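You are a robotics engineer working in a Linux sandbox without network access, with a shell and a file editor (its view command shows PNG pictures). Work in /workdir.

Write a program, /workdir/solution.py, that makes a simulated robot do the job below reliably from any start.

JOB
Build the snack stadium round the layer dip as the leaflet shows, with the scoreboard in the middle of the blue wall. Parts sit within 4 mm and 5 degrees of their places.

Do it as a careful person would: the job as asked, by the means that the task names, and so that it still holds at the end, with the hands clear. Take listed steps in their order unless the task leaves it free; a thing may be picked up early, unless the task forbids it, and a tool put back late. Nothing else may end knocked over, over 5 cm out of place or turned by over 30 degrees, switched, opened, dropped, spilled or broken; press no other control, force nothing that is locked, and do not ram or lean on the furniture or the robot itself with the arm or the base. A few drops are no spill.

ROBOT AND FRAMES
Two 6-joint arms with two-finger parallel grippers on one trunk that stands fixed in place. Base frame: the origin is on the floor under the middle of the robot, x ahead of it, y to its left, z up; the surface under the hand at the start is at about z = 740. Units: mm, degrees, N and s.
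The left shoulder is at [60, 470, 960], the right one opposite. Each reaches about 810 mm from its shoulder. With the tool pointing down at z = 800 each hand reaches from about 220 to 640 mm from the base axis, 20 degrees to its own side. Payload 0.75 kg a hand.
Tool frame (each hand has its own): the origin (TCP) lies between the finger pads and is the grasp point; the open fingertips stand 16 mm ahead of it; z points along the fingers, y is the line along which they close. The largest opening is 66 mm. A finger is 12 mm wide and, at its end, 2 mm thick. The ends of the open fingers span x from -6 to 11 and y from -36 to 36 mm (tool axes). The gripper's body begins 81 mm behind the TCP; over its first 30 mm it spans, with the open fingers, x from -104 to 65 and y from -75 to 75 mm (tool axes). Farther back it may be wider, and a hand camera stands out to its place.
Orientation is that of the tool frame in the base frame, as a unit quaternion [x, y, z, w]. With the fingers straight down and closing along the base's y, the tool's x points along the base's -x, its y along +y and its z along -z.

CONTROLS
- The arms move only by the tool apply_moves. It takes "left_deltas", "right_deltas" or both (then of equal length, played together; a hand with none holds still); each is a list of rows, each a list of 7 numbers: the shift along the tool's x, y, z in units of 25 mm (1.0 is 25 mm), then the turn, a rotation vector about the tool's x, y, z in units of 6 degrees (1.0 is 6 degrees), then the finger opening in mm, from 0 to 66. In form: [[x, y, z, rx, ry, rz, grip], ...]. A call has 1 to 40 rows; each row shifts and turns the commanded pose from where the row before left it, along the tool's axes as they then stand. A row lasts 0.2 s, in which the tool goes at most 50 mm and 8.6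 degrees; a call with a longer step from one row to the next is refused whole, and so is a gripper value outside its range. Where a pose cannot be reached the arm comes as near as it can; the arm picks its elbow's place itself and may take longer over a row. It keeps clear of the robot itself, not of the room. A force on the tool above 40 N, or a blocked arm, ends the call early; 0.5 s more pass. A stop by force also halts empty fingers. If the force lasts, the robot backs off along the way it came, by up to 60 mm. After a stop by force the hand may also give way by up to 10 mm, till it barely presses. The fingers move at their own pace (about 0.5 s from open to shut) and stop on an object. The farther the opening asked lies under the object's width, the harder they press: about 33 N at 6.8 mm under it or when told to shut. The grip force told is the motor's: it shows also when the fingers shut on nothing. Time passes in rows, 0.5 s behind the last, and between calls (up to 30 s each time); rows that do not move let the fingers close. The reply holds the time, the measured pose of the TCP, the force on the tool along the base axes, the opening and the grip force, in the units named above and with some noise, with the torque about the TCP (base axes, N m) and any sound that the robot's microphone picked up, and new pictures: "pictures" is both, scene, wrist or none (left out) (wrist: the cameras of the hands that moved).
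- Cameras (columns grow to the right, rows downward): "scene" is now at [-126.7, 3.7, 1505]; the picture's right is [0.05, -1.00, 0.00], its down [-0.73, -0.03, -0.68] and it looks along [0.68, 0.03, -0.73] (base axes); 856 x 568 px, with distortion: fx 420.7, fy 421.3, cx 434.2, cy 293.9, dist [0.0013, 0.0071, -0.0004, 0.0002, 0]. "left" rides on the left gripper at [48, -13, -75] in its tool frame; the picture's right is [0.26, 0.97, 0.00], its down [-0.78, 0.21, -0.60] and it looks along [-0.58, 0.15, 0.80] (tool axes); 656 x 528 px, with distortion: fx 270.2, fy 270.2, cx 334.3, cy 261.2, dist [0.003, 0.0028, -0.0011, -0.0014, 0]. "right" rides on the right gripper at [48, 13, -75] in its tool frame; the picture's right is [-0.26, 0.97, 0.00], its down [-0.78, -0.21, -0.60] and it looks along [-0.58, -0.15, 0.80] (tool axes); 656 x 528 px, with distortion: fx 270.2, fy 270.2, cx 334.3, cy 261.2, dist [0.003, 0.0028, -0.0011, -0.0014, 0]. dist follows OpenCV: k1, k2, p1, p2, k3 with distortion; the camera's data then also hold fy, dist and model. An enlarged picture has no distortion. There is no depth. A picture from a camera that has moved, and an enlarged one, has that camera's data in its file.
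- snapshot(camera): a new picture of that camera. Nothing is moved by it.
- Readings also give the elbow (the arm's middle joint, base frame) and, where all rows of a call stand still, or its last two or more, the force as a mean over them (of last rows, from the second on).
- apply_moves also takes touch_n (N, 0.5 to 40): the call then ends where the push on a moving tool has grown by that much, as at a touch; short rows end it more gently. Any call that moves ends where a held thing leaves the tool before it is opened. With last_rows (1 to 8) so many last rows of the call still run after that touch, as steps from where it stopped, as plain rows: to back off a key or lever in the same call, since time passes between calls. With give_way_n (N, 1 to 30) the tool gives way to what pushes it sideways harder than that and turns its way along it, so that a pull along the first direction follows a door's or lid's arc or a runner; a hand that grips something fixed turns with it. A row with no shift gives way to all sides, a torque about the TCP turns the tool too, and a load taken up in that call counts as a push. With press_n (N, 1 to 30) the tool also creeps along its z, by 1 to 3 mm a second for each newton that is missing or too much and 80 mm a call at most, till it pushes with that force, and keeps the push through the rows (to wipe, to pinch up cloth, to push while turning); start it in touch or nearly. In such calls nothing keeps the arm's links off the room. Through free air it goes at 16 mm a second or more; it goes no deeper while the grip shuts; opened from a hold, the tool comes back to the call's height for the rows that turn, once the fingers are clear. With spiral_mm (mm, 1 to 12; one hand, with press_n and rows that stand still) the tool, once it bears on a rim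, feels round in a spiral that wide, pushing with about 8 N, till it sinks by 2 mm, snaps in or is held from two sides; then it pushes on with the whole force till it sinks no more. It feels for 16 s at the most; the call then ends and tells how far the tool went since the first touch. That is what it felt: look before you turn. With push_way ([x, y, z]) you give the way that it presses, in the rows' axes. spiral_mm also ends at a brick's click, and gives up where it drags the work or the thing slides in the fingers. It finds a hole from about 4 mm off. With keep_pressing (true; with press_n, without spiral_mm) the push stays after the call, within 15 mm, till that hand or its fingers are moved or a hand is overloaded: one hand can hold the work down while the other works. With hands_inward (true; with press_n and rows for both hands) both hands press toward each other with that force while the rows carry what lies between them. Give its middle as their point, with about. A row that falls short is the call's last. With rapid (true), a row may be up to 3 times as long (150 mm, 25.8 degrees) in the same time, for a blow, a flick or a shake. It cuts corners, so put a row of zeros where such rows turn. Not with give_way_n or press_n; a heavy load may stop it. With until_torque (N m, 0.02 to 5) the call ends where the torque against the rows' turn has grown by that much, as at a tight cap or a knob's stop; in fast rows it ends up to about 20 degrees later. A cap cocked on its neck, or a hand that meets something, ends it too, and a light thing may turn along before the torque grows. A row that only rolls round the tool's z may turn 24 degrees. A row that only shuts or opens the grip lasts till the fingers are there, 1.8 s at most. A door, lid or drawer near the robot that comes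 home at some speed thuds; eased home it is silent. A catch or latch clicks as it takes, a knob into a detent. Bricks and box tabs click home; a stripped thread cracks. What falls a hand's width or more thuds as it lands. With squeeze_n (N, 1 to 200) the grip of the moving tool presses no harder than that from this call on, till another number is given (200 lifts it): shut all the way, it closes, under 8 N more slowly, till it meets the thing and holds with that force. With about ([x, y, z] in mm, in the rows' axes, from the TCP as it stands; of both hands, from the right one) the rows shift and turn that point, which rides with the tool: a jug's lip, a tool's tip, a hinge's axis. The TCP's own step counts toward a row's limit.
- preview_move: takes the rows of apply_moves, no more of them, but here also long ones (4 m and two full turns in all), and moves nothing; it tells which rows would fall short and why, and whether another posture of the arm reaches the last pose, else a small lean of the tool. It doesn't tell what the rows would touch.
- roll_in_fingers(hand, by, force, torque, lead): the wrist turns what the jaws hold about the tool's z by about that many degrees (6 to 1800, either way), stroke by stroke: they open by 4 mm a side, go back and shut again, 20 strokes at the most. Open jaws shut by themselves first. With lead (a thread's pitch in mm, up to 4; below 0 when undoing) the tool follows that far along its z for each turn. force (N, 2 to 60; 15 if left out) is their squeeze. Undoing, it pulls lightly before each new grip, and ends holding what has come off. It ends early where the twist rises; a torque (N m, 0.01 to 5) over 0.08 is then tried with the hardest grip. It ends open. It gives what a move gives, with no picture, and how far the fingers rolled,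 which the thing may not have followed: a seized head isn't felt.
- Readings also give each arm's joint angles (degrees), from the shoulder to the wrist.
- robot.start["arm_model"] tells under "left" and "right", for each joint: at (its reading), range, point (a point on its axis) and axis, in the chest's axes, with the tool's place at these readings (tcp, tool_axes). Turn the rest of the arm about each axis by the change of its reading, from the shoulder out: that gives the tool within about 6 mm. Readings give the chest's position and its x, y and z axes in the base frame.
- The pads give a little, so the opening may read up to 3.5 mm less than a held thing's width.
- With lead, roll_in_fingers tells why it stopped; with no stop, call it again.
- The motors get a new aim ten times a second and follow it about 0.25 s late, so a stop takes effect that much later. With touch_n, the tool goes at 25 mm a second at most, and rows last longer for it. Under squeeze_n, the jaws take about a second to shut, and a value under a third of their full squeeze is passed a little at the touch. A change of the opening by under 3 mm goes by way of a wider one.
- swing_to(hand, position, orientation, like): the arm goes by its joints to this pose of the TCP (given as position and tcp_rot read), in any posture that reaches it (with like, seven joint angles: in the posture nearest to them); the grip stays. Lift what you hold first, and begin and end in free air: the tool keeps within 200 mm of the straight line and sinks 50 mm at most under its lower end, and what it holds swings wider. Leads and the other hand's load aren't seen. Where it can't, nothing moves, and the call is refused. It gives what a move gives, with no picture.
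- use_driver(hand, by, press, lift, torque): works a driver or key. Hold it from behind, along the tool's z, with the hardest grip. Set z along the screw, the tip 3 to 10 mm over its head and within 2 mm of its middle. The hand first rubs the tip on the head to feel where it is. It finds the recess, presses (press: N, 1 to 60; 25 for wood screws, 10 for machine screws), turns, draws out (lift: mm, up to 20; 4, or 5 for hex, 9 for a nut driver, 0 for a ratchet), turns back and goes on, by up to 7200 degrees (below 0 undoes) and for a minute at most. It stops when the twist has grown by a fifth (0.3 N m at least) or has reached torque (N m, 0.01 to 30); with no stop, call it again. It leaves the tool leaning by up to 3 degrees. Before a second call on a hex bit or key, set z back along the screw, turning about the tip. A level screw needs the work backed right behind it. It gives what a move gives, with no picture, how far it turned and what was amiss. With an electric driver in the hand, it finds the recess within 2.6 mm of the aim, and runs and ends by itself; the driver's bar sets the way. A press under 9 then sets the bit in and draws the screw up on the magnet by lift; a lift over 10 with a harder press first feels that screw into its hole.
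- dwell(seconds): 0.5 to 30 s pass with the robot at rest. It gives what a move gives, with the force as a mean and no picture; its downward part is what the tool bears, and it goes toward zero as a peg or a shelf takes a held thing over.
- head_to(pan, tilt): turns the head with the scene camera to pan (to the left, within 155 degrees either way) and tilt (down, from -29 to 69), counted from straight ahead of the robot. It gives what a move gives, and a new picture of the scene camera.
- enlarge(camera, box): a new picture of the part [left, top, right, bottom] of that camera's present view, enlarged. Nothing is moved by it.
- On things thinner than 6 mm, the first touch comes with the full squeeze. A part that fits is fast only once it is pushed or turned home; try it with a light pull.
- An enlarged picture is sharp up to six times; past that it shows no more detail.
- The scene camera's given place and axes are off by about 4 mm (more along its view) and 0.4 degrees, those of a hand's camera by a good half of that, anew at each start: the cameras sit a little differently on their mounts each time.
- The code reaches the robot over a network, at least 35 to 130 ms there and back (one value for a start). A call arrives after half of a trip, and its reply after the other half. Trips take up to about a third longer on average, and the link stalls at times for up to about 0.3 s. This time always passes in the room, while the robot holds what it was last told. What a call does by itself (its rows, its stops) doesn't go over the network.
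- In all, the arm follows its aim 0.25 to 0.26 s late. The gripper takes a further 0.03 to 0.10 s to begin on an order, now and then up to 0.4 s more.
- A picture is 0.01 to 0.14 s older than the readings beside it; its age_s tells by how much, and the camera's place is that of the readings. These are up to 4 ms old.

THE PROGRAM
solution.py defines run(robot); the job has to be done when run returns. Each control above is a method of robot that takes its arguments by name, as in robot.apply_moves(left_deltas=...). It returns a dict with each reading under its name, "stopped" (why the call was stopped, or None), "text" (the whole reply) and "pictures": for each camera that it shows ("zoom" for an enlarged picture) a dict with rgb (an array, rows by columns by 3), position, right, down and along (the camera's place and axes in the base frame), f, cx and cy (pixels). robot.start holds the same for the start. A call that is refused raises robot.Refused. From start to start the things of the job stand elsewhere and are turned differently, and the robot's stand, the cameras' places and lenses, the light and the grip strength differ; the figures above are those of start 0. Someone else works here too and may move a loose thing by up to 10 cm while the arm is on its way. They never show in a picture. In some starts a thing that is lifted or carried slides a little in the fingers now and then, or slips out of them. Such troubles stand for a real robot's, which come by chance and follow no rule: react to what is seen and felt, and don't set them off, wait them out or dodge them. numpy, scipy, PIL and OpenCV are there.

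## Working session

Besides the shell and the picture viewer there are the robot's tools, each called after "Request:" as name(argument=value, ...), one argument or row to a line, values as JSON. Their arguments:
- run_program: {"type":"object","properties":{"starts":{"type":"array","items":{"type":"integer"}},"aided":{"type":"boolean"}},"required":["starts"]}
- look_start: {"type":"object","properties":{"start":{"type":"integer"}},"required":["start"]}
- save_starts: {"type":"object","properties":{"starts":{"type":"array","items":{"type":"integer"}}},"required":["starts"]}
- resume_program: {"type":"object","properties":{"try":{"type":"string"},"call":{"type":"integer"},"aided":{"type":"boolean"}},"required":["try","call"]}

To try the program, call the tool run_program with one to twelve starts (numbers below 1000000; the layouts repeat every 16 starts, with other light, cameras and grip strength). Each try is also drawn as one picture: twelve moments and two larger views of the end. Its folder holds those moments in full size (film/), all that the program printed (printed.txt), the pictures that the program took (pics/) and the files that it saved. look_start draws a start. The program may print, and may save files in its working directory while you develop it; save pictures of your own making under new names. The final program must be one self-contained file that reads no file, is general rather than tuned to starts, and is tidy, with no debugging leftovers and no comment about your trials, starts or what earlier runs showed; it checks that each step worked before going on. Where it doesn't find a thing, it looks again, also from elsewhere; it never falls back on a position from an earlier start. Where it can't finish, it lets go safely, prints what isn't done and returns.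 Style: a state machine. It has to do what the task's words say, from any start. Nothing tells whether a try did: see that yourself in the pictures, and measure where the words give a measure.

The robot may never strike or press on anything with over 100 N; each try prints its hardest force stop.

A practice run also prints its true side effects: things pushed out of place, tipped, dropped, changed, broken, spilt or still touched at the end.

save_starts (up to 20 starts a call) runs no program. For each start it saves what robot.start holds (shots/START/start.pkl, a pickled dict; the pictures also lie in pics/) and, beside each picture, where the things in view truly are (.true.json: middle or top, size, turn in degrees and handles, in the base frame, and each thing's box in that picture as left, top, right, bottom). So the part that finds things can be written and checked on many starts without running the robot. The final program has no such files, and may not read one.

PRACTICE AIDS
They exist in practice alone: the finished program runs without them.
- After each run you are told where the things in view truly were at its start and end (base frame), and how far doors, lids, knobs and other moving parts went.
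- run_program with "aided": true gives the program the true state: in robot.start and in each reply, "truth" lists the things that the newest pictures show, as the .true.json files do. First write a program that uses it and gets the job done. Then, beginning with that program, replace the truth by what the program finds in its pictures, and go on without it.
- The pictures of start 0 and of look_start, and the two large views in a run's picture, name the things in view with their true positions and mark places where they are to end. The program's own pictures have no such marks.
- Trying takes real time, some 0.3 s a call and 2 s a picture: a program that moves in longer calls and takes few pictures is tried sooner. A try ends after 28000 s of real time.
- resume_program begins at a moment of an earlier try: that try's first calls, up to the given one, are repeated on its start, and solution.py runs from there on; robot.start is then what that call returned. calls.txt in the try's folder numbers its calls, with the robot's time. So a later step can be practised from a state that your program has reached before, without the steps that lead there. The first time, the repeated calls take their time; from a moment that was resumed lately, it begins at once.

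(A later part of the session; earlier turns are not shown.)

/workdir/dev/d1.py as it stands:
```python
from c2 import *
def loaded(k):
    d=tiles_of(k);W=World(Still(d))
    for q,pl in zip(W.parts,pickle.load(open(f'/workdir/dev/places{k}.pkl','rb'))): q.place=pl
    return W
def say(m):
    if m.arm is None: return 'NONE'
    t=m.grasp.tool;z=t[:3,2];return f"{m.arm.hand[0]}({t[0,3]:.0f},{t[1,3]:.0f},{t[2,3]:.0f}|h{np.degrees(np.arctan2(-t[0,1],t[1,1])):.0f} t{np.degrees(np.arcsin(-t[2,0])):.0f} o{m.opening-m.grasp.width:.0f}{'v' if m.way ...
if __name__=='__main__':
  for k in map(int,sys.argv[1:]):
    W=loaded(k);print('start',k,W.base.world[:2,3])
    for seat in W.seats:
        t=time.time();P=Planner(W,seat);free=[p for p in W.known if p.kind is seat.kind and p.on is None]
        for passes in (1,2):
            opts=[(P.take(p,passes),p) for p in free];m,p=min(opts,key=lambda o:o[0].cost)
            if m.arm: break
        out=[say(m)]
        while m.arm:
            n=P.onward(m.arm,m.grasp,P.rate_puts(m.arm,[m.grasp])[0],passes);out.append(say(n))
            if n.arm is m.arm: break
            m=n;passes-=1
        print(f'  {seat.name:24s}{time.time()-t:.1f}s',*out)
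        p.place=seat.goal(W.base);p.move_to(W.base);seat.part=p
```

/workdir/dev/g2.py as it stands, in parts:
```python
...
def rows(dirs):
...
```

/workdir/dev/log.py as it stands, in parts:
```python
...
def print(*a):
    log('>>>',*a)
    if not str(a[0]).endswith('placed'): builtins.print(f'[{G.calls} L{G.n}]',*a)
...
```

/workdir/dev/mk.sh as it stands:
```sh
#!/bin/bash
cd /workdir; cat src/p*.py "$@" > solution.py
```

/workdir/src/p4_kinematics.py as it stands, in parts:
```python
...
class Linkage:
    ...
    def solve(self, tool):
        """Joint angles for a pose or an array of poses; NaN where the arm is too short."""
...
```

```bash
cd /workdir; cat src/p3_vision.py
```

```text
# ---------------------------------------------------------------------------
# Vision: fit the poses of known shapes, and of cameras, to the edges in pictures
# ---------------------------------------------------------------------------

class Frame:
    """A pose in its parent, free to move within the spread of its prior."""

    def __init__(self, prior, freedom=None, parent=None):
        self.prior, self.parent = prior, parent
        self.freedom = np.zeros((6, 0)) if freedom is None else freedom
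        self.value = np.zeros(self.freedom.shape[1])
        self.covariance = self.freedom @ self.freedom.T

    @property
    def local(self):
        return nudged(self.prior, self.freedom @ self.value)

    @property
    def world(self):
        return self.local if self.parent is None else self.parent.world @ self.local

    @property
    def chain(self):
        return [self] + ([] if self.parent is None else self.parent.chain)


class Picture:
    def __init__(self, data, white=None):
        self.rgb = np.asarray(data["rgb"])
        self.focal = np.array([data["f"], data.get("fy") or data["f"]], float)
        self.centre = np.array([data["cx"], data["cy"]], float) - PIXEL_CENTRE
        self.lens = np.zeros(5) if data.get("dist") is None else np.asarray(data["dist"], float)
        axes = np.column_stack([data["right"], data["down"], data["along"]])
        self.told = pose(data["position"], Rotation.from_matrix(axes).as_matrix())
        self.size = np.array(self.rgb.shape[1::-1])
        self.white = white_of(self.rgb) if white is None else white
        self.image = self.rgb.astype(np.float32) * (170 / self.white).astype(np.float32)
        self.clear_to = np.full(self.rgb.shape[:2], np.inf, np.float32)
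        self.camera, self.arm = Frame(self.told), None

    def project(self, points):
        """Pixels of points that are given in the camera's frame."""
        flat = np.clip(points[..., :2] / np.maximum(points[..., 2:], 1.0), -3, 3)
        k1, k2, p1, p2, k3 = self.lens
        x, y = flat[..., 0], flat[..., 1]
        r = np.minimum(x * x + y * y, 4.0)
        gain = 1 + r * (k1 + r * (k2 + r * k3))
        bent = np.stack([x * gain + 2 * p1 * x * y + p2 * (r + 2 * x * x),
                         y * gain + 2 * p2 * x * y + p1 * (r + 2 * y * y)], -1)
        return bent * self.focal + self.centre

    def pixels(self, points):
        return self.project(carry(inverse(self.camera.world), points))

    def on_plane(self, pixels, height):
        """Where the rays through pixels meet a level plane."""
        pixels = np.asarray(pixels, float)
        rays = np.concatenate([(pixels - self.centre) / self.focal, np.ones_like(pixels[..., :1])], -1)
        rays[..., :2] -= (self.project(rays * 100) - pixels) / self.focal
        eye = self.camera.world
        rays = rays @ eye[:3, :3].T
        return eye[:3, 3] + rays * (height - eye[2, 3]) / np.minimum(rays[..., 2:], -1e-3)

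    def hide(self, pieces, margin):
        """Note how far the view is clear in front of convex pieces, each given by its corners."""
        depth = np.full_like(self.clear_to, np.inf)
        pieces = [carry(inverse(self.camera.world), corners) for corners in pieces]
        for points in sorted(pieces, key=lambda points: -points[:, 2].min()):
            front, back = points[points[:, 2] >= 4, None], points[points[:, 2] < 4]
            if len(front):
                cuts = front + (back - front) * (4 - front[..., 2:]) / (back - front)[..., 2:]
                points = np.vstack([front[:, 0], cuts.reshape(-1, 3)])
                pixels = np.clip(points[:, :2] / points[:, 2:] * self.focal + self.centre, -3e4, 3e4)
                cv2.fillConvexPoly(depth, cv2.convexHull(np.rint(pixels).astype(np.int32)), points[:, 2].min())
        size = 2 * int(margin) + 1
        self.clear_to = np.minimum(self.clear_to, cv2.erode(depth, np.ones((size, size), np.uint8)))

    def shows(self, pixels, depth, margin=3):
        within = ((pixels >= margin) & (pixels < self.size - 1 - margin)).all(-1)
        index = np.clip(np.rint(pixels).astype(int), 0, self.size - 1)
        return within & (self.clear_to[index[..., 1], index[..., 0]] > depth)

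    def sample(self, pixels):
        pixels = pixels.astype(np.float32)
        return cv2.remap(self.image, pixels[..., 0], pixels[..., 1], cv2.INTER_LINEAR,
                         borderMode=cv2.BORDER_REPLICATE)


PIXEL_CENTRE = 0.5
PALETTE = np.array(list(COLOURS.values()))


def white_of(rgb):
    """The colour of the table and the tiles: the commonest light grey of a picture."""
    pixels = rgb[::4, ::4].reshape(-1, 3).astype(float) + 1
    pixels = pixels[pixels.sum(1) > 0.6 * np.percentile(pixels.sum(1), 90)]
    tint = np.log(pixels[:, ::2] / pixels[:, 1:2])
    centre = np.array([0.04, -0.08])
    for reach in (0.25, 0.12, 0.06):
        near = np.linalg.norm(tint - centre, axis=1) < reach
        if near.sum() < 50:
            break
        centre = np.median(tint[near], 0)
    return np.exp([centre[0], 0, centre[1]]) * np.median(pixels[near if near.any() else ~near, 1])


def likeness(colours, paint):
    """How much balanced colours look like paints (rows of the palette), from 0 to 1."""
    logs = np.log(colours + 8.0)
    red = (logs[..., 0] - logs[..., 1] - paint[..., 0]) / paint[..., 2]
    blue = (logs[..., 2] - logs[..., 1] - paint[..., 1]) / paint[..., 3]
    light = colours.max(-1) / 170
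    beyond = np.maximum(paint[..., 4] / np.maximum(light, 1e-3), light / paint[..., 5])
    beyond = np.maximum(beyond - 1, 0) / 0.2
    return np.exp(-0.5 * ((red ** 2 + blue ** 2) / 2 + beyond ** 2))


def blocked(eye, points, solids):
    """Whether the line from the eye to each point passes through one of (boxes, pose)."""
    result = np.zeros(len(points), bool)
    for boxes, place in solids:
        into = inverse(place)
        origin = carry(into, eye)
        rays = carry(into, points) - origin
        rays = np.where(np.abs(rays) < 1e-9, 1e-9, rays)
        outer = np.array([[boxes[:, 0].min(0), boxes[:, 1].max(0)]])
        near = np.flatnonzero(~result & pierced(origin, rays, outer))
        if len(near):
            result[near] = pierced(origin, rays[near], boxes)
    return result


def pierced(origin, rays, boxes):
    low = (boxes[:, 0] + 0.15 - origin) / rays[:, None]
    high = (boxes[:, 1] - 0.15 - origin) / rays[:, None]
    enter, leave = np.minimum(low, high).max(2), np.maximum(low, high).min(2)
    end = 1 - 1.0 / np.linalg.norm(rays, axis=1)[:, None]
    return ((enter < leave) & (leave > 0) & (enter < end)).any(1)


class Sight:
    """One shape, at the pose of a frame, as one picture should show it."""

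    def __init__(self, picture, shape, frame, weight=1.0, most=260):
        self.picture, self.shape, self.frame = picture, shape, frame
        self.weight, self.most = weight, most
        self.count = 0
        self.agreement = 0.0

    def lay_out(self, solids):
        """Pick the samples that are in view, with their pixels and outward normals."""
        shape, picture, place = self.shape, self.picture, self.frame.world
        camera = picture.camera.world
        towards = unit(carry(inverse(place), camera[:3, 3]) - shape.point)
        facing = np.array([(shape.first * towards).sum(1), (shape.second * towards).sum(1)])
        corner = shape.kind <= HORIZON
        crease = corner & (facing > 0.06).all(0)
        seen = np.where(corner, (facing > 0.06).any(0), (shape.kind == ROD) | (facing[0] > 0.1))
        seen &= ~(crease & ((shape.radius > 1.6) | (shape.kind == HORIZON)))
        out = unit(np.cross(shape.along, towards))
        lead = np.where((corner & ~crease)[:, None], shape.first + shape.second, shape.second)
        out *= np.where((out * lead).sum(1) < 0, -1, 1)[:, None]
        bulge = np.where(crease[:, None], (shape.first + shape.second) * 0.7071, out)
        points = carry(place, shape.point + bulge * shape.radius[:, None])
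        local = carry(inverse(camera), points)
        pixels = picture.project(local)
        seen &= (local[:, 2] > 25) & picture.shows(pixels, local[:, 2]) & (np.abs((shape.along * towards).sum(1)) < 0.985)
        index = np.flatnonzero(seen)
        index = index[~blocked(camera[:3, 3], points[index], solids + [(shape.boxes, place)])]
        if len(index) > self.most:
            index = index[np.linspace(0, len(index) - 1, self.most).astype(int)]
        self.index, self.count = index, len(index)
        self.points, self.pixels, self.crease = points[index], pixels[index], crease[index]
        self.depth = local[index, 2:]
        steps = [(picture.project(local[index] + 0.1 * camera[axis, :3]) - self.pixels) / 0.1
                 for axis in range(3)]
        motion = np.stack(steps, -1)
        tangent = np.einsum("nij,nj->ni", motion, shape.along[index] @ place[:3, :3].T)
        self.reach = np.clip(np.linalg.norm(tangent, axis=1) * 1.2, 1.0, 4.0)
        self.tangent = unit(tangent)
        normal = self.tangent[:, ::-1] * (1, -1)
        outward = np.einsum("nij,nj->ni", motion, out[index] @ place[:3, :3].T)
        self.normal = normal * np.where((normal * outward).sum(1) < 0, -1, 1)[:, None]
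        self.gradient = np.einsum("ni,nij->nj", self.normal, motion)

    def jacobian(self, frames):
        """How the samples move along their normals with the free values of the frames."""
        blocks = []
        for frame in frames:
            sign = (frame in self.frame.chain) - (frame in self.picture.camera.chain)
            axes = np.eye(3) if frame.parent is None else frame.parent.world[:3, :3]
            moment = np.cross(self.points - frame.world[:3, 3], self.gradient)
            blocks.append(sign * np.hstack([self.gradient @ axes, moment @ axes]) @ frame.freedom)
        return np.hstack(blocks) if blocks else np.zeros((self.count, 0))

    def find_edges(self, width, most=4):
        """The likeliest edges along each sample's normal: their offsets and merits."""
        picture = self.picture
        steps = np.arange(-width - 4, width + 5)
        line = self.pixels[:, None] + steps[:, None] * self.normal[:, None]
        aside = (self.tangent * self.reach[:, None])[:, None]
        profile = sum(picture.sample(line + k * aside) for k in np.linspace(-1, 1, 5)) / 5
        slope = np.linalg.norm(profile[:, 2:] - profile[:, :-2], axis=2)
        before, here, after = slope[:, 2:-4], slope[:, 3:-3], slope[:, 4:-2]
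        peak = (here > before) & (here >= after)
        offset = steps[4:-4] + 0.5 * (before - after) / np.minimum(before + after - 2 * here, -1e-6)
        inner, outer = profile[:, 2:-6], profile[:, 6:-2]
        contrast = here / (np.maximum(inner.max(2), outer.max(2)) + 40)
        merit = peak * contrast ** 2 / (contrast ** 2 + 0.05 ** 2) * picture.shows(line[:, 4:-4], self.depth, 1)
        paint = PALETTE[self.shape.paint[self.index]][:, None]
        within, beyond = likeness(inner, paint), likeness(outer, paint)
        brink = (self.shape.kind[self.index] == BRINK)[:, None]
        darker = outer.sum(2) < inner.sum(2)
        merit *= within * np.where(self.crease[:, None], 0.7 * beyond,
                                   np.where(brink, darker, 1 - 0.4 * beyond))
        best = np.argsort(-merit * (1 - 0.2 * np.abs(steps[4:-4]) / width), axis=1)[:, :most]
        return np.take_along_axis(offset, best, 1), np.take_along_axis(merit, best, 1)


def fit(sights, solids=(), search=True, rounds=3):
    """Move the free frames until the sights agree with their pictures.

    Solids are (shape, frame) pairs that may hide an edge."""
    frames = [f for s in sights for f in s.frame.chain + s.picture.camera.chain if len(f.value)]
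    frames = list(dict.fromkeys(frames))
    ends = np.cumsum([len(f.value) for f in frames])
    for turn in range(rounds):
        wide = search and turn == 0
        for sight in sights:
            sight.lay_out([(s.boxes, f.world) for s, f in solids if f is not sight.frame])
        live = [s for s in sights if s.count]
        if not live or not frames:
            break
        jacobian = np.vstack([s.jacobian(frames) for s in live])
        width = np.percentile(np.linalg.norm(jacobian, axis=1), 80) * 3 if wide else 4
        width = int(np.clip(width, 4, 70))
        found = [s.find_edges(width, 6 if width > 12 else 3) for s in live]
        offsets, merits = (np.vstack(part) for part in zip(*found))
        weights = np.concatenate([np.full(s.count, s.weight) for s in live])
        value = np.concatenate([f.value for f in frames])
        offsets = offsets + (jacobian @ value)[:, None]
        if width > 5:
            value = best_guess(jacobian, offsets, merits * weights[:, None], width)
        value, covariance, support = polish(jacobian, offsets, merits, weights, value)
        for frame, end in zip(frames, ends):
            own = slice(end - len(frame.value), end)
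            frame.value = value[own]
            frame.covariance = frame.freedom @ covariance[own, own] @ frame.freedom.T
        for sight, share in zip(live, np.split(support, np.cumsum([s.count for s in live])[:-1])):
            sight.support, sight.agreement = share, share.mean()


def best_guess(jacobian, offsets, merits, width, count=160):
    """Let guesses from all over the prior slide onto edges, and return the best."""
    every = max(1, len(jacobian) // 220)
    jacobian, offsets, merits = (a[::every].astype(np.float32) for a in (jacobian, offsets, merits))
    size = jacobian.shape[1]
    guesses = np.random.default_rng(0).normal(size=(count, size)).astype(np.float32) * 1.2
    guesses[:count // 4] *= 0.4
    guesses[0] = 0
    outer = (jacobian[:, :, None] * jacobian[:, None]).reshape(len(jacobian), -1)
    for stage, sigma in enumerate(np.geomspace(max(width / 6, 2.0), 1.2, 9).tolist()):
        miss = offsets - (guesses @ jacobian.T)[..., None]
        share = merits * np.exp(-0.5 * (miss / sigma) ** 2)
        score = share.max(2).sum(1) - 0.5 * (guesses ** 2).sum(1)
        if stage in (4, 6):
            kept = np.argsort(-score)[:len(guesses) // 2]
            guesses, miss, share, score = guesses[kept], miss[kept], share[kept], score[kept]
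        share /= (share.sum(2, keepdims=True) + 0.15) * sigma ** 2 * 4
        normal = (share.sum(2) @ outer).reshape(-1, size, size) + np.eye(size, dtype=np.float32)
        pull = (share * miss).sum(2) @ jacobian - guesses
        guesses = guesses + np.linalg.solve(normal, pull[..., None])[..., 0]
    return guesses[np.argmax(score)].astype(float)


def polish(jacobian, offsets, merits, weights, value):
    """Robust least squares on the nearest edges: values, their covariance, each sample's support."""
    for sigma in (1.8, 1.4, 1.1, 0.9, 0.8, 0.7):
        miss = offsets - (jacobian @ value)[:, None]
        share = merits * np.exp(-0.5 * (miss / sigma) ** 2)
        share *= weights[:, None] / (share.sum(1, keepdims=True) + 0.15)
        normal = (jacobian.T * share.sum(1)) @ jacobian + np.eye(len(value))
        value = value + np.linalg.solve(normal, (share * miss).sum(1) @ jacobian - value)
    support = (np.minimum(merits * 4, 1) * np.exp(-0.5 * (miss / 1.2) ** 2)).max(1)
    return value, np.linalg.inv(normal), support
```

```bash
cd /workdir; cat dev/g2.py dev/log.py dev/stop1.py dev/sl.sh dev/vl.py dev/rp.py; ls runs/014_start9 runs/012_start0 runs/013_start7 | grep -v jpg
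```

```text
from rp import *
from plot import *
def rows(dirs):
  out=[]
  for d in dirs:
    L=pickle.load(open(f'/workdir/runs/{d}/log.pkl','rb'));W=World(Rob(L['start']));last={}
    for c,st,h,aims,q0,q1,load,t,F,le in L['sends']:
        a=W.arms[h=='right'];a.load=0;A=np.vstack([last.get(h,aims[0]),aims]);last[h]=aims[-1]
        if st in('PUSH','RELEASE','DRAG','RECOVER') and len(aims)<5: continue
        dA=np.diff(A,axis=0);k=np.array([np.sign(next((x for x in dA[::-1,j] if abs(x)>1e-4),0)) for j in range(6)])
        t0=a.torques(q1);a.load=1;t1=a.torques(q1)-t0
        out.append(dict(d=d,h=h,e=(aims[-1]-q1)/DEG,way=k,dq=(q1-q0)/DEG,t0=t0,t1=t1,load=load,n=len(aims),st=st,c=c,F=F))
  return out
if __name__=='__main__':
  R=rows(sys.argv[1:])
  show([panel([(r['t0'][j] if j not in(0,5) else r['t0'][1]+np.random.rand()*.1,r['e'][j],'k' if r['load']==0 else 'r' if r['load']>.2 else 'b' if r['load']>.1 else 'c' if r['load']>.05 else 'g','+' if r['way'][j]>0 else 's') for r in R if r['dq'][j]*r['way'][j]>0.25],str(j)) for j in range(6)])


# ---- development only ----
import pickle,traceback,time,builtins,os
np.set_printoptions(precision=1,suppress=True,linewidth=220)
D6=np.array([1,1,1,57.3,57.3,57.3])
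LOG=open('log.txt','w',buffering=1)
def log(*a): builtins.print(*a,file=LOG)
def print(*a):
    log('>>>',*a)
    if not str(a[0]).endswith('placed'): builtins.print(f'[{G.calls} L{G.n}]',*a)
class G: calls=0;n=0;B=None;looks=[];sends=[];picno={};t0=time.time();state=None;stop=None
class Counting:
    def __init__(s,r): s._r=r;s.start=r.start;s.Refused=r.Refused
    def __getattr__(s,n):
        f=getattr(s._r,n)
        def g(**k):
            G.calls+=1;r=f(**k);G.last=r if "time" in r else G.last
            for p in r.get('pictures',{}).values(): G.picno[id(p['rgb'])]=G.calls
            return r
        return g
def say(m):
    if m.arm is None: return 'NONE'
    t=m.grasp.tool;return f"{m.arm.hand[0]}({t[0,3]:.0f},{t[1,3]:.0f},{t[2,3]:.0f}|h{np.degrees(np.arctan2(-t[0,1],t[1,1])):.0f} t{np.degrees(np.arcsin(-t[2,0])):.0f} o{m.opening-m.grasp.width:.0f}{'v' if m.way[2]>.999 else 'z'}){m.cost:.1f}"+(' pinch' if m.grasp.squared else '')
def drawn(pic,sights):
    im=pic.rgb.copy()
    for s in sights:
        if s.picture is pic and s.count:
            for p,w in zip(s.pixels,getattr(s,'support',np.zeros(s.count))): cv2.circle(im,(int(p[0]*16),int(p[1]*16)),14,(0,255,0) if w>0.5 else (255,0,255),-1,cv2.LINE_AA,4)
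    return im
def state_of(B):
    W=B.world;T=W.parts+W.arms;ix=lambda t:None if t is None else T.index(t)
    return dict(parts=[(p.place,ix(p.on),p.rise,p.shifts) for p in W.parts],seats=[ix(s.part) for s in W.seats],
        arms=[{k:copy.deepcopy(getattr(a,k)) for k in('q','aim','errors','stand','grip','load','width','learned','white','synced')} for a in W.arms],
        head=W.overview and (W.overview.camera.world,W.overview.white),prepared=B.foreman.prepared,calls=G.calls)
def restore(B,S):
    W=B.world;T=W.parts+W.arms
    for p,(pl,on,rise,sh) in zip(W.parts,S['parts']): p.place,p.on,p.rise,p.shifts=pl,None if on is None else T[on],rise,sh
    for s,i in zip(W.seats,S['seats']): s.part=None if i is None else T[i]
    for a,d in zip(W.arms,S['arms']):
        a.assume(d['errors'])
        for k,v in d.items(): setattr(a,k,v)
    B.foreman.prepared=S['prepared']
_pinit=Picture.__init__
def pinit(s,data,white=None): _pinit(s,data,white);s.no=G.picno.get(id(data['rgb']));s.data={k:v for k,v in data.items() if k!='rgb'}
Picture.__init__=pinit
_look=World.look
def look(s,*a,**k): G.seen=_look(s,*a,**k);G.tries=getattr(G,'tries',0)+1;return G.seen
World.look=look
_confirm=World.confirm
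def confirm(s,pictures,doubts,*a,**k):
    G.n+=1;G.tries=0;T=s.parts+s.arms;before={t:(t.world if t in s.arms else t.place) for t in doubts};t0=time.time()
    G.looks.append(dict(n=G.n,state=G.state,S=state_of(G.B),doubts=[(T.index(t),d) for t,d in doubts.items()],pics=[(p.no,p.arm and p.arm.hand,p.data) for p in pictures]))
    try: return _confirm(s,pictures,doubts,*a,**k)
    finally:
        im=np.hstack([cv2.resize(drawn(p,s.sights),None,fx=528/p.rgb.shape[0],fy=528/p.rgb.shape[0],interpolation=cv2.INTER_AREA)[:528] for p in pictures])
        cv2.imwrite(f'L{G.n:03d}.jpg',im[...,::-1],[1,88])
        out=[]
        for t in doubts:
            if t in s.arms: out.append(f'{t.hand[0]}{twist_between(before[t],t.world)[:3]}w{t.width}'+''.join(f'c{twist_between(t.linkage.forward(t.q)@t.mount,p.told)[:3]}' for p in pictures if p.arm is t))
            else:
                sg=[g for g in s.sights if g.shape is t.shape and np.abs(g.frame.prior-before[t]).max()<1e-6]
                out.append(f"{t.name[:9]} {'/'.join(f'{g.agreement:.2f}x{g.count}' for g in sg)} {twist_between(before[t],t.place)*D6}")
        e=G.B.errand;mf=''
        if e and e.turn is not None and G.state in('CARRY','ALIGN','PUSH','RELEASE'): mf=f'ERR{twist_between(np.eye(4),inverse(G.B.goal)@e.part.world)*D6}'
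        log(f'    L{G.n} x{G.tries} {time.time()-t0:.1f}s',' | '.join(out),mf)
World.confirm=confirm
_send=Arm.send
def send(s,aims):
    q0=s.q.copy()
    try: _send(s,aims)
    finally: G.sends.append((G.calls,G.state,s.hand,np.array(aims),q0,s.q.copy(),s.load,s.reply['time'],s.reply[s.hand+'_wrist_force'],s.learned.copy()))
Arm.send=send
_follow=Arm.follow
def follow(s,path,learn=True):
    _follow(s,path,learn)
    log(f'      {s.hand[0]} n{len(path)} miss',twist_between(s.pose_at(path[-1]),s.world)*D6,'F',s.reply[s.hand+'_wrist_force'],*([np.array(G.B.misfit(G.B.goal))] if G.state in('ALIGN','PUSH') else []))
Arm.follow=follow
_cal=Arm.calibrate
def cal(s,views): r=_cal(s,views);log('cal',s.hand,r);return r
Arm.calibrate=cal
def save():
    pickle.dump(dict(looks=G.looks,sends=G.sends,start=G.B.robot.start,states=G.states),open('log.pkl','wb'))
G.states={}
def traced(name):
    old=getattr(Builder,name)
    def new(s):
        G.state=name.upper();t=time.process_time()
        if name=='choose': G.states[G.calls]=state_of(s);save()
        log(f'  {G.state} call {G.calls} t{G.last["time"] if G.calls else 0:.0f} real {time.time()-G.t0:.0f}')
        if G.stop and G.stop(s,name): return State.DONE
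        r=old(s);e=s.errand
        if name=='choose' and r is State.APPROACH: log(f'ERRAND {e.part.name}{e.part.world[:2,3].round()}->{e.seat.name if e.seat else "drag" if e.end is not None else "aside"} cpu{time.process_time()-t:.0f}',say(e.move))
        if name=='route': log('   route',say(e.move),e.move.place[:3,3])
        if name in('survey','search'): log('   lost',[p.name for p in s.world.lost])
        return r
    setattr(Builder,name,new)
for st in State:
    if st is not State.DONE: traced(st.name.lower())
def begin(robot):
    G.B=Builder(Counting(robot));return State.SURVEY
def run(robot):
    try:
        st=begin(robot);G.B.run(st)
    except Exception: builtins.print(traceback.format_exc()[-300:]);log(traceback.format_exc())
    save();builtins.print('seats',sum(s.part is not None for s in G.B.world.seats),'calls',G.calls,'real',round(time.time()-G.t0))
G.stop=lambda B,name:name=='choose' and (B.setbacks>=3 or time.time()-G.t0>1000)
#!/bin/bash
# sl.sh run from to : compact log
sed -n "/$2/,/$3/p" /workdir/runs/$1/log.txt | sed -E 's/ F \[[^]]*\]//; s/c\[[^]]*\] ?//g; s/ call ([0-9]+) t[0-9]+ real [0-9]+/ \1/; s/ x([0-9]) [0-9.]+s/ x\1/; s/miss \[ *([^ ]+) +([^ ]+) +([^ ]+) [^]]*\]/m \1 \2 \3/; s/ +/ /g; s/\[ /[/g; s/([0-9])\. /\1 /g; s/-0 /0 /g; s/ \]/]/g' | awk '/^ [lr] n/{printf "%s;", $0; p=1; next} {if(p)print ""; p=0; print}'
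import cv2,sys,glob,numpy as np
d=glob.glob(f'/workdir/runs/{sys.argv[1]}*')[0];s=float(sys.argv[2])
ims=[cv2.imread(f'{d}/L{int(n):03d}.jpg') for n in sys.argv[3:]]
w=max(i.shape[1] for i in ims);im=np.vstack([np.pad(i,((0,0),(0,w-i.shape[1]),(0,0))) for i in ims])
cv2.imwrite('/workdir/v/a.jpg',cv2.resize(im,None,fx=s,fy=s,interpolation=cv2.INTER_AREA))
"""replay helpers: load a run's log"""
import os;os.environ['OMP_NUM_THREADS']='1'
from d1 import *
from PIL import Image
def rdir(n): return glob.glob(f'/workdir/runs/{n:03d}_*')[0]
def rlog(n): return pickle.load(open(rdir(n)+'/log.pkl','rb'))
def rpic(n,no,cam):
    f=f'{rdir(n)}/pics/{no:03d}_{cam}';j=json.load(open(f+'.json'))
    return f,j
class Rob:
    def __init__(s,start): s.start=start
def restore(B,S):
    W=B.world;T=W.parts+W.arms
    for p,(pl,on,rise,sh) in zip(W.parts,S['parts']): p.place,p.on,p.rise,p.shifts=pl,None if on is None else T[on],rise,sh
    for s,i in zip(W.seats,S['seats']): s.part=None if i is None else T[i]
    for a,d in zip(W.arms,S['arms']):
        a.assume(d['errors'])
        for k,v in d.items(): setattr(a,k,v)
    B.foreman.prepared=S['prepared']
    W.overview=Picture(B.robot.start['pictures']['scene'],S['head'][1]);W.overview.camera=Frame(S['head'][0])
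def replay(n,look,L=None):
    L=L or rlog(n);e=[l for l in L['looks'] if l['n']==look][0];B=Builder(Rob(L['start']));restore(B,e['S']);W=B.world;T=W.parts+W.arms
    files=sorted(glob.glob(rdir(n)+'/pics/*.json'));P=[]
    for no,hand,data in e['pics']:
        f=[f for f in files if f.endswith(f'_{hand or "zoom"}.json') and np.allclose(json.load(open(f))['position'],data['position'],atol=.06) and abs(json.load(open(f))['cx']-data['cx'])<.06]
        f=min(f,key=lambda f:abs(int(os.path.basename(f).split('_')[0])-(no or 0)))
        d=dict(data,rgb=np.array(Image.open(f[:-4]+'png').convert('RGB')))
        if hand:
            W.robot.snapshot=lambda camera,d=d:dict(pictures={camera:d});P.append(W.hand_picture(W.arms[hand=='right']))
        else: P.append(W.from_head(d))
    return B,P,{T[i]:d for i,d in e['doubts']}
def pano(n,W):
    fs=sorted(glob.glob(rdir(n)+'/pics/*zoom.json'))[:6]
    W.table_view=W.from_head(stitched([dict(json.load(open(f)),rgb=np.array(Image.open(f[:-4]+'png').convert('RGB'))) for f in fs]))
runs/012_start0:
calls.txt
film
film.png
log.pkl
log.txt
pics
printed.txt
solution.py

runs/013_start7:
calls.txt
film
film.png
log.pkl
log.txt
pics
printed.txt
solution.py

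runs/014_start9:
calls.txt
film
film.png
log.pkl
log.txt
pics
printed.txt
solution.py
```

```bash
cd /workdir; cat dev/fake.py; cat src/p0_geometry.py | grep -n "^def \|^[A-Z]"; grep -n "def " src/p4_kinematics.py; sed -n '/def jacobian/,/return/p' src/p4_kinematics.py;  sed -n '/def read/,/return/p' src/p4_kinematics.py
```

```text
import lib
from d1 import *
import traceback
class Fake:
    class Refused(Exception): pass
    def __init__(s,k):
        s.d=tiles_of(k);s.start=s.d['start'];s.K={h:Linkage(s.start,h) for h in('left','right')};s.q={h:s.K[h].read(s.start,h) for h in s.K};s.w={h:66. for h in s.K};s.t=0;s.i=0;s.calls=0;s.pics=0;s.worst={}
    def reply(s,pics={}):
        r=dict(s.start,stopped=None,time=s.t,pictures=pics);s.calls+=1
        for h,k in s.K.items():
            T=k.forward(s.q[h]);r[h+'_position']=T[:3,3].tolist();r[h+'_tcp_rot']=Rotation.from_matrix(T[:3,:3]).as_quat().tolist()
            r[h+'_joint angles']=np.insert(s.q[h]*k.sign/DEG,2,0).tolist();r[h+'_gripper_width']=s.w[h]
        return r
    def head_to(s,**k): return s.reply(s.d['head']['pictures'])
    def enlarge(s,**k): s.i+=1;s.pics+=1;return s.reply({'zoom':s.d['tiles'][(s.i-1)%6]})
    def swing_to(s,hand,position,orientation,like): s.q[hand]=s.K[hand].angles(like);s.t+=2;return s.reply()
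    def apply_moves(s,pictures='none',left_deltas=None,right_deltas=None,**o):
        W=s.B.world
        for a,rows in zip(W.arms,(left_deltas,right_deltas)):
            if rows is None: continue
            h=a.hand;assert 1<=len(rows)<=40;T=s.K[h].forward(s.q[h]);qs=[]
            for r in rows:
                assert np.linalg.norm(r[:3])*25<=50 and np.linalg.norm(r[3:6])*6<=8.6
                T=T@pose(np.array(r[:3])*25,rotation(np.array(r[3:6])*6*DEG));qs.append(s.K[h].solve(T))
            g=rows[-1][6]
            if g>0: s.w[h]=g
            elif s.w[h]!=getattr(s,'shut'+h,None) or W.cargo(a) is None and s.B.state.name=='GRASP':
                gr=s.B.errand.move.grasp;s.w[h]=(gr.squared or gr).width-.8;setattr(s,'shut'+h,s.w[h])
            s.q[h]=qs[-1];s.t+=.6+.2*len(rows);assert np.isfinite(qs).all()
            lim=s.K[h].limits;qs=np.array(qs)
            if (qs<lim[:,0]).any() or (qs>lim[:,1]).any(): print('   !! LIMIT',h,s.B.state.name,qs.min(0)/DEG,qs.max(0)/DEG)
            tools=np.array([s.K[h].forward(q) for q in qs]);c=W.cargo(a);e=s.B.errand
            for o in W.known+[W.other(a)]:
                if o is c or (e and o is e.part and g==0): continue
                S=Solids(o.solids() if o in W.arms else [(o.shape.solid,o.world)])
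                gap=S.gap(hand_boxes(s.w[h],a.side),tools).min()
                cg=S.gap(c.shape.solid,tools@c.place).min() if c and s.B.state.name not in('PUSH','LIFT','TAKE_OVER') else 9
                if min(gap,cg)<1: print(f'   !! near {s.B.state.name} {h} {getattr(o,"name","arm")} hand {gap:.1f} cargo {cg:.1f}')
            if c and c.kind.level:
                ln=max(lean_of(t@c.place) for t in tools)
                if ln>3: print('   !! lean',ln)
        return s.reply()
Arm.band=lambda s,q:np.zeros((2,6))
def _look(s,pictures,doubts,anchors=(),rounds=3): return {p:Seen(1,100) for p in doubts if p not in s.arms}
World.look=_look
def _hp(s,a): s.robot.pics+=1
World.hand_picture=World.scene_picture=_hp
World.locate_camera=lambda s,a:[0]
Arm.calibrate=lambda s,v:None
def _find_base(s,f):
    for q,pl in zip(s.parts,pickle.load(open(f'/workdir/dev/places{s.robot.k}.pkl','rb'))): q.place=pl
World.find_base=_find_base;World.level_head=World.find_lost=lambda s,f:None
class Finder:
    def __init__(s,p): s.picture=p
lib.Finder=Finder
def traced(name):
    old=getattr(Builder,name)
    def new(s):
        s.state=State[name.upper()];t=time.time();r=old(s);t=time.time()-t;e=s.errand
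        if name=='choose' and r is State.APPROACH: print(f'\n  {s.robot.t:4.0f} {e.part.name}{e.part.world[:2,3].round()}->{e.seat.name if e.seat else "drag%s"%(twist_between(e.part.world,e.end)*[1,1,1,57,57,57])[[0,1,5]].round() if e.end is not None else "aside"} [{t:.0f}s]',say(e.move),'pinch' if e.move.grasp.squared else '',end=' ')
        if name=='route': print(f'[{t:.0f}s]',say(e.move),(e.move.place[:2,3].round(),round(yaw_of(e.move.place))) if not e.seat.depth else '',end=' ')
        if name=='inspect' or (name=='choose' and UPTO and e.seat and UPTO in e.seat.name): return State.DONE
        return r
    setattr(Builder,name,new)
for st in State:
    if st is not State.DONE: traced(st.name.lower())
_p=print
def print(*a,**k):
    if not str(a[0]).endswith('placed'): _p(*a,**k,flush=True)
import os,builtins
UPTO=os.environ.get('UPTO')
Builder.release.__globals__['print']=print
for c in Builder.release.__closure__:
    if callable(c.cell_contents): c.cell_contents.__globals__['print']=print
if __name__=='__main__':
  for k in map(int,sys.argv[1:]):
    R=Fake(k);R.k=k;R.B=B=Builder(R);t=time.time();print('start',k,end='')
    try: B.run()
    except Exception: traceback.print_exc()
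    print(f'\n== {k} sim {R.t:.0f} calls {R.calls} pics {R.pics} cpu {time.time()-t:.0f}')
17:X, Y, Z = np.eye(3)
18:DEG = np.pi / 180
21:def unit(v):
25:def rotation(vector):
29:def rotation_vector(matrix):
37:def pose(place=(0, 0, 0), turn=None):
45:def upright(x=0.0, y=0.0, z=0.0, yaw=0.0):
49:def inverse(t):
53:def carry(t, points):
57:def nudged(t, twist):
62:def shifted(t, shift):
69:def twist_between(a, b):
73:def gap_between(a, b):
79:def yaw_of(t):
83:def lean_of(t):
87:def wrapped(angle, period=360.0):
91:def spread(shift=(0, 0, 0), turn=(0, 0, 0)):
9:def turn_about(axis, angle):
23:    def __init__(self, start, hand):
37:    def angles(self, reading):
40:    def links(self, q):
53:    def forward(self, q):
56:    def jacobian(self, q, at=None):
60:    def solve(self, tool):
76:    def read(self, reply, hand):
86:def tool_turn(heading, tilt=0.0):
91:def row_between(a, b, grip):
    def jacobian(self, q, at=None):
        tool, points, axes = self.links(q)
        return np.vstack([np.cross(axes, (tool[:3, 3] if at is None else at) - points).T, axes.T])
    def read(self, reply, hand):
        """The joint angles that best agree with all of a reply's rounded readings."""
        told = self.angles(reply[hand + "_joint angles"])
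        tool = pose(reply[hand + "_position"], Rotation.from_quat(reply[hand + "_tcp_rot"]).as_matrix())
        weight = np.r_[np.full(3, 1 / 0.1), np.full(3, 1 / (0.05 * DEG))]
        rows = np.vstack([self.jacobian(told) * weight[:, None], np.eye(6) / (0.04 * DEG)])
        miss = np.r_[twist_between(self.forward(told), tool) * weight, np.zeros(6)]
        return told + np.linalg.lstsq(rows, miss, rcond=None)[0]
```

```bash
cd /workdir/dev; export OMP_NUM_THREADS=1; ./mk.sh; cat > h1.py <<'E'
from g2 import *
R=rows(['012_start0','012_start13','012_start14','012_start5','012_start6','012_start7','013_start7','014_start9','014_start14'])
np.set_printoptions(precision=2,suppress=True,linewidth=200)
for j in range(6):
    S=[r for r in R if r['dq'][j]*r['way'][j]>0.5 and r['st'] not in('DRAG','TAKE_OVER')]
    A=np.array([[1,r['t0'][j],r['t1'][j]*r['load'],r['way'][j],r['way'][j]*abs(r['t0'][j]+r['t1'][j]*r['load'])] for r in S]);e=np.array([r['e'][j] for r in S])
    w=np.ones(len(e))
    for _ in range(8):
        c=np.linalg.solve((A.T*w)@A+np.eye(5)*.02,(A.T*w)@e);r=e-A@c;s=1.48*np.median(abs(r));w=1/(1+(r/2/s)**2)
    print(j,len(S),c,'sd %.2f'%s,'t0',np.percentile(A[:,1],[5,50,95]),'t1',np.percentile(A[:,2],[1,99]))
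    print('    up',*[f"{np.mean(r[m]):.2f}/{np.std(r[m]):.2f}" for d in('012_start0','012_start13','013_start7','014_start9','014_start14') for h in('left','right') for m in[np.array([x['d']==d and x['h']==h and x['way'][j]>0 for x in S])] if m.sum()>2])
    print('    dn',*[f"{np.mean(r[m]):.2f}/{np.std(r[m]):.2f}" for d in('012_start0','012_start13','013_start7','014_start9','014_start14') for h in('left','right') for m in[np.array([x['d']==d and x['h']==h and x['way'][j]<0 for x in S])] if m.sum()>2])
    if j in(1,2,4): print('   by load',[(ld,int(m.sum()),round(r[m].mean(),2)) for ld in sorted({x['load'] for x in S}) for m in[np.array([x['load']==ld for x in S])]])
E
python3 h1.py 2>&1 | sed 's/np.float64//g'
```

```text
0 99 [0.04 0.   0.   0.17 0.  ] sd 0.11 t0 [0. 0. 0.] t1 [0. 0.]
    up -0.01/0.05 0.35/0.48 -0.02/0.13 -0.05/0.13 -0.31/0.71
    dn 0.02/0.24 -0.02/0.09 0.07/0.24 -0.01/0.11 0.04/0.14
1 165 [-0.2  -0.13 -0.37  0.21  0.07] sd 0.20 t0 [4.22 7.98 9.97] t1 [0.   1.55]
    up 0.09/0.12 0.05/0.15 0.12/0.38 -0.05/0.29 -0.05/0.04 -0.44/2.11
    dn -0.14/0.26 0.08/0.10 0.16/0.26 -0.05/0.39 0.15/0.11 0.00/0.24
   by load [(0.0, 90, (-0.05)), (0.03, 21, (0.25)), (0.0625, 9, (0.03)), (0.11875, 37, (-0.21)), (0.3, 8, (-0.08))]
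2 190 [-0.66  0.09  0.03  0.9  -0.16] sd 0.33 t0 [2.84 3.65 3.81] t1 [0.   0.88]
    up -0.00/0.13 -0.02/0.22 -0.18/0.31 0.08/0.30 0.04/0.24 0.37/1.83
    dn 0.09/0.38 -0.43/0.67 0.21/0.71 0.16/0.52
   by load [(0.0, 93, (0.05)), (0.03, 30, (-0.32)), (0.0625, 7, (-0.16)), (0.11875, 48, (0.38)), (0.3, 12, (-0.19))]
3 131 [-0.07 -0.7  -2.66  0.1   0.23] sd 0.19 t0 [-0.32 -0.12  0.16] t1 [-0.11  0.01]
    up -0.04/0.30 -0.12/0.46 -0.17/0.17 0.01/0.16 -0.10/0.91
    dn -0.05/0.18 -0.08/0.20 -0.00/0.13 0.17/0.25 0.18/0.23
4 207 [-0.01 -0.82 -5.03  0.1  -0.07] sd 0.30 t0 [-0.04  0.04  0.33] t1 [-0.01  0.06]
    up -0.08/0.18 0.06/0.12 0.47/0.38 -0.10/0.35 -0.24/0.24 -0.13/0.26
    dn 0.02/0.13 -0.03/0.18 0.28/0.36 -0.08/0.25 0.03/0.09 -0.09/0.25
   by load [(0.0, 101, (-0.03)), (0.03, 32, (0.48)), (0.0625, 7, (0.04)), (0.11875, 51, (-0.09)), (0.3, 16, (-0.11))]
5 184 [-0.01 -0.    0.    0.17 -0.  ] sd 0.35 t0 [-0. -0.  0.] t1 [-0.  0.]
    up 0.15/0.18 0.20/0.14 0.02/0.24 0.11/0.32 0.13/0.39 -0.51/0.94
    dn 0.02/0.34 0.30/0.55 0.06/0.29 0.10/0.36 -0.06/0.11 -0.19/0.37
```

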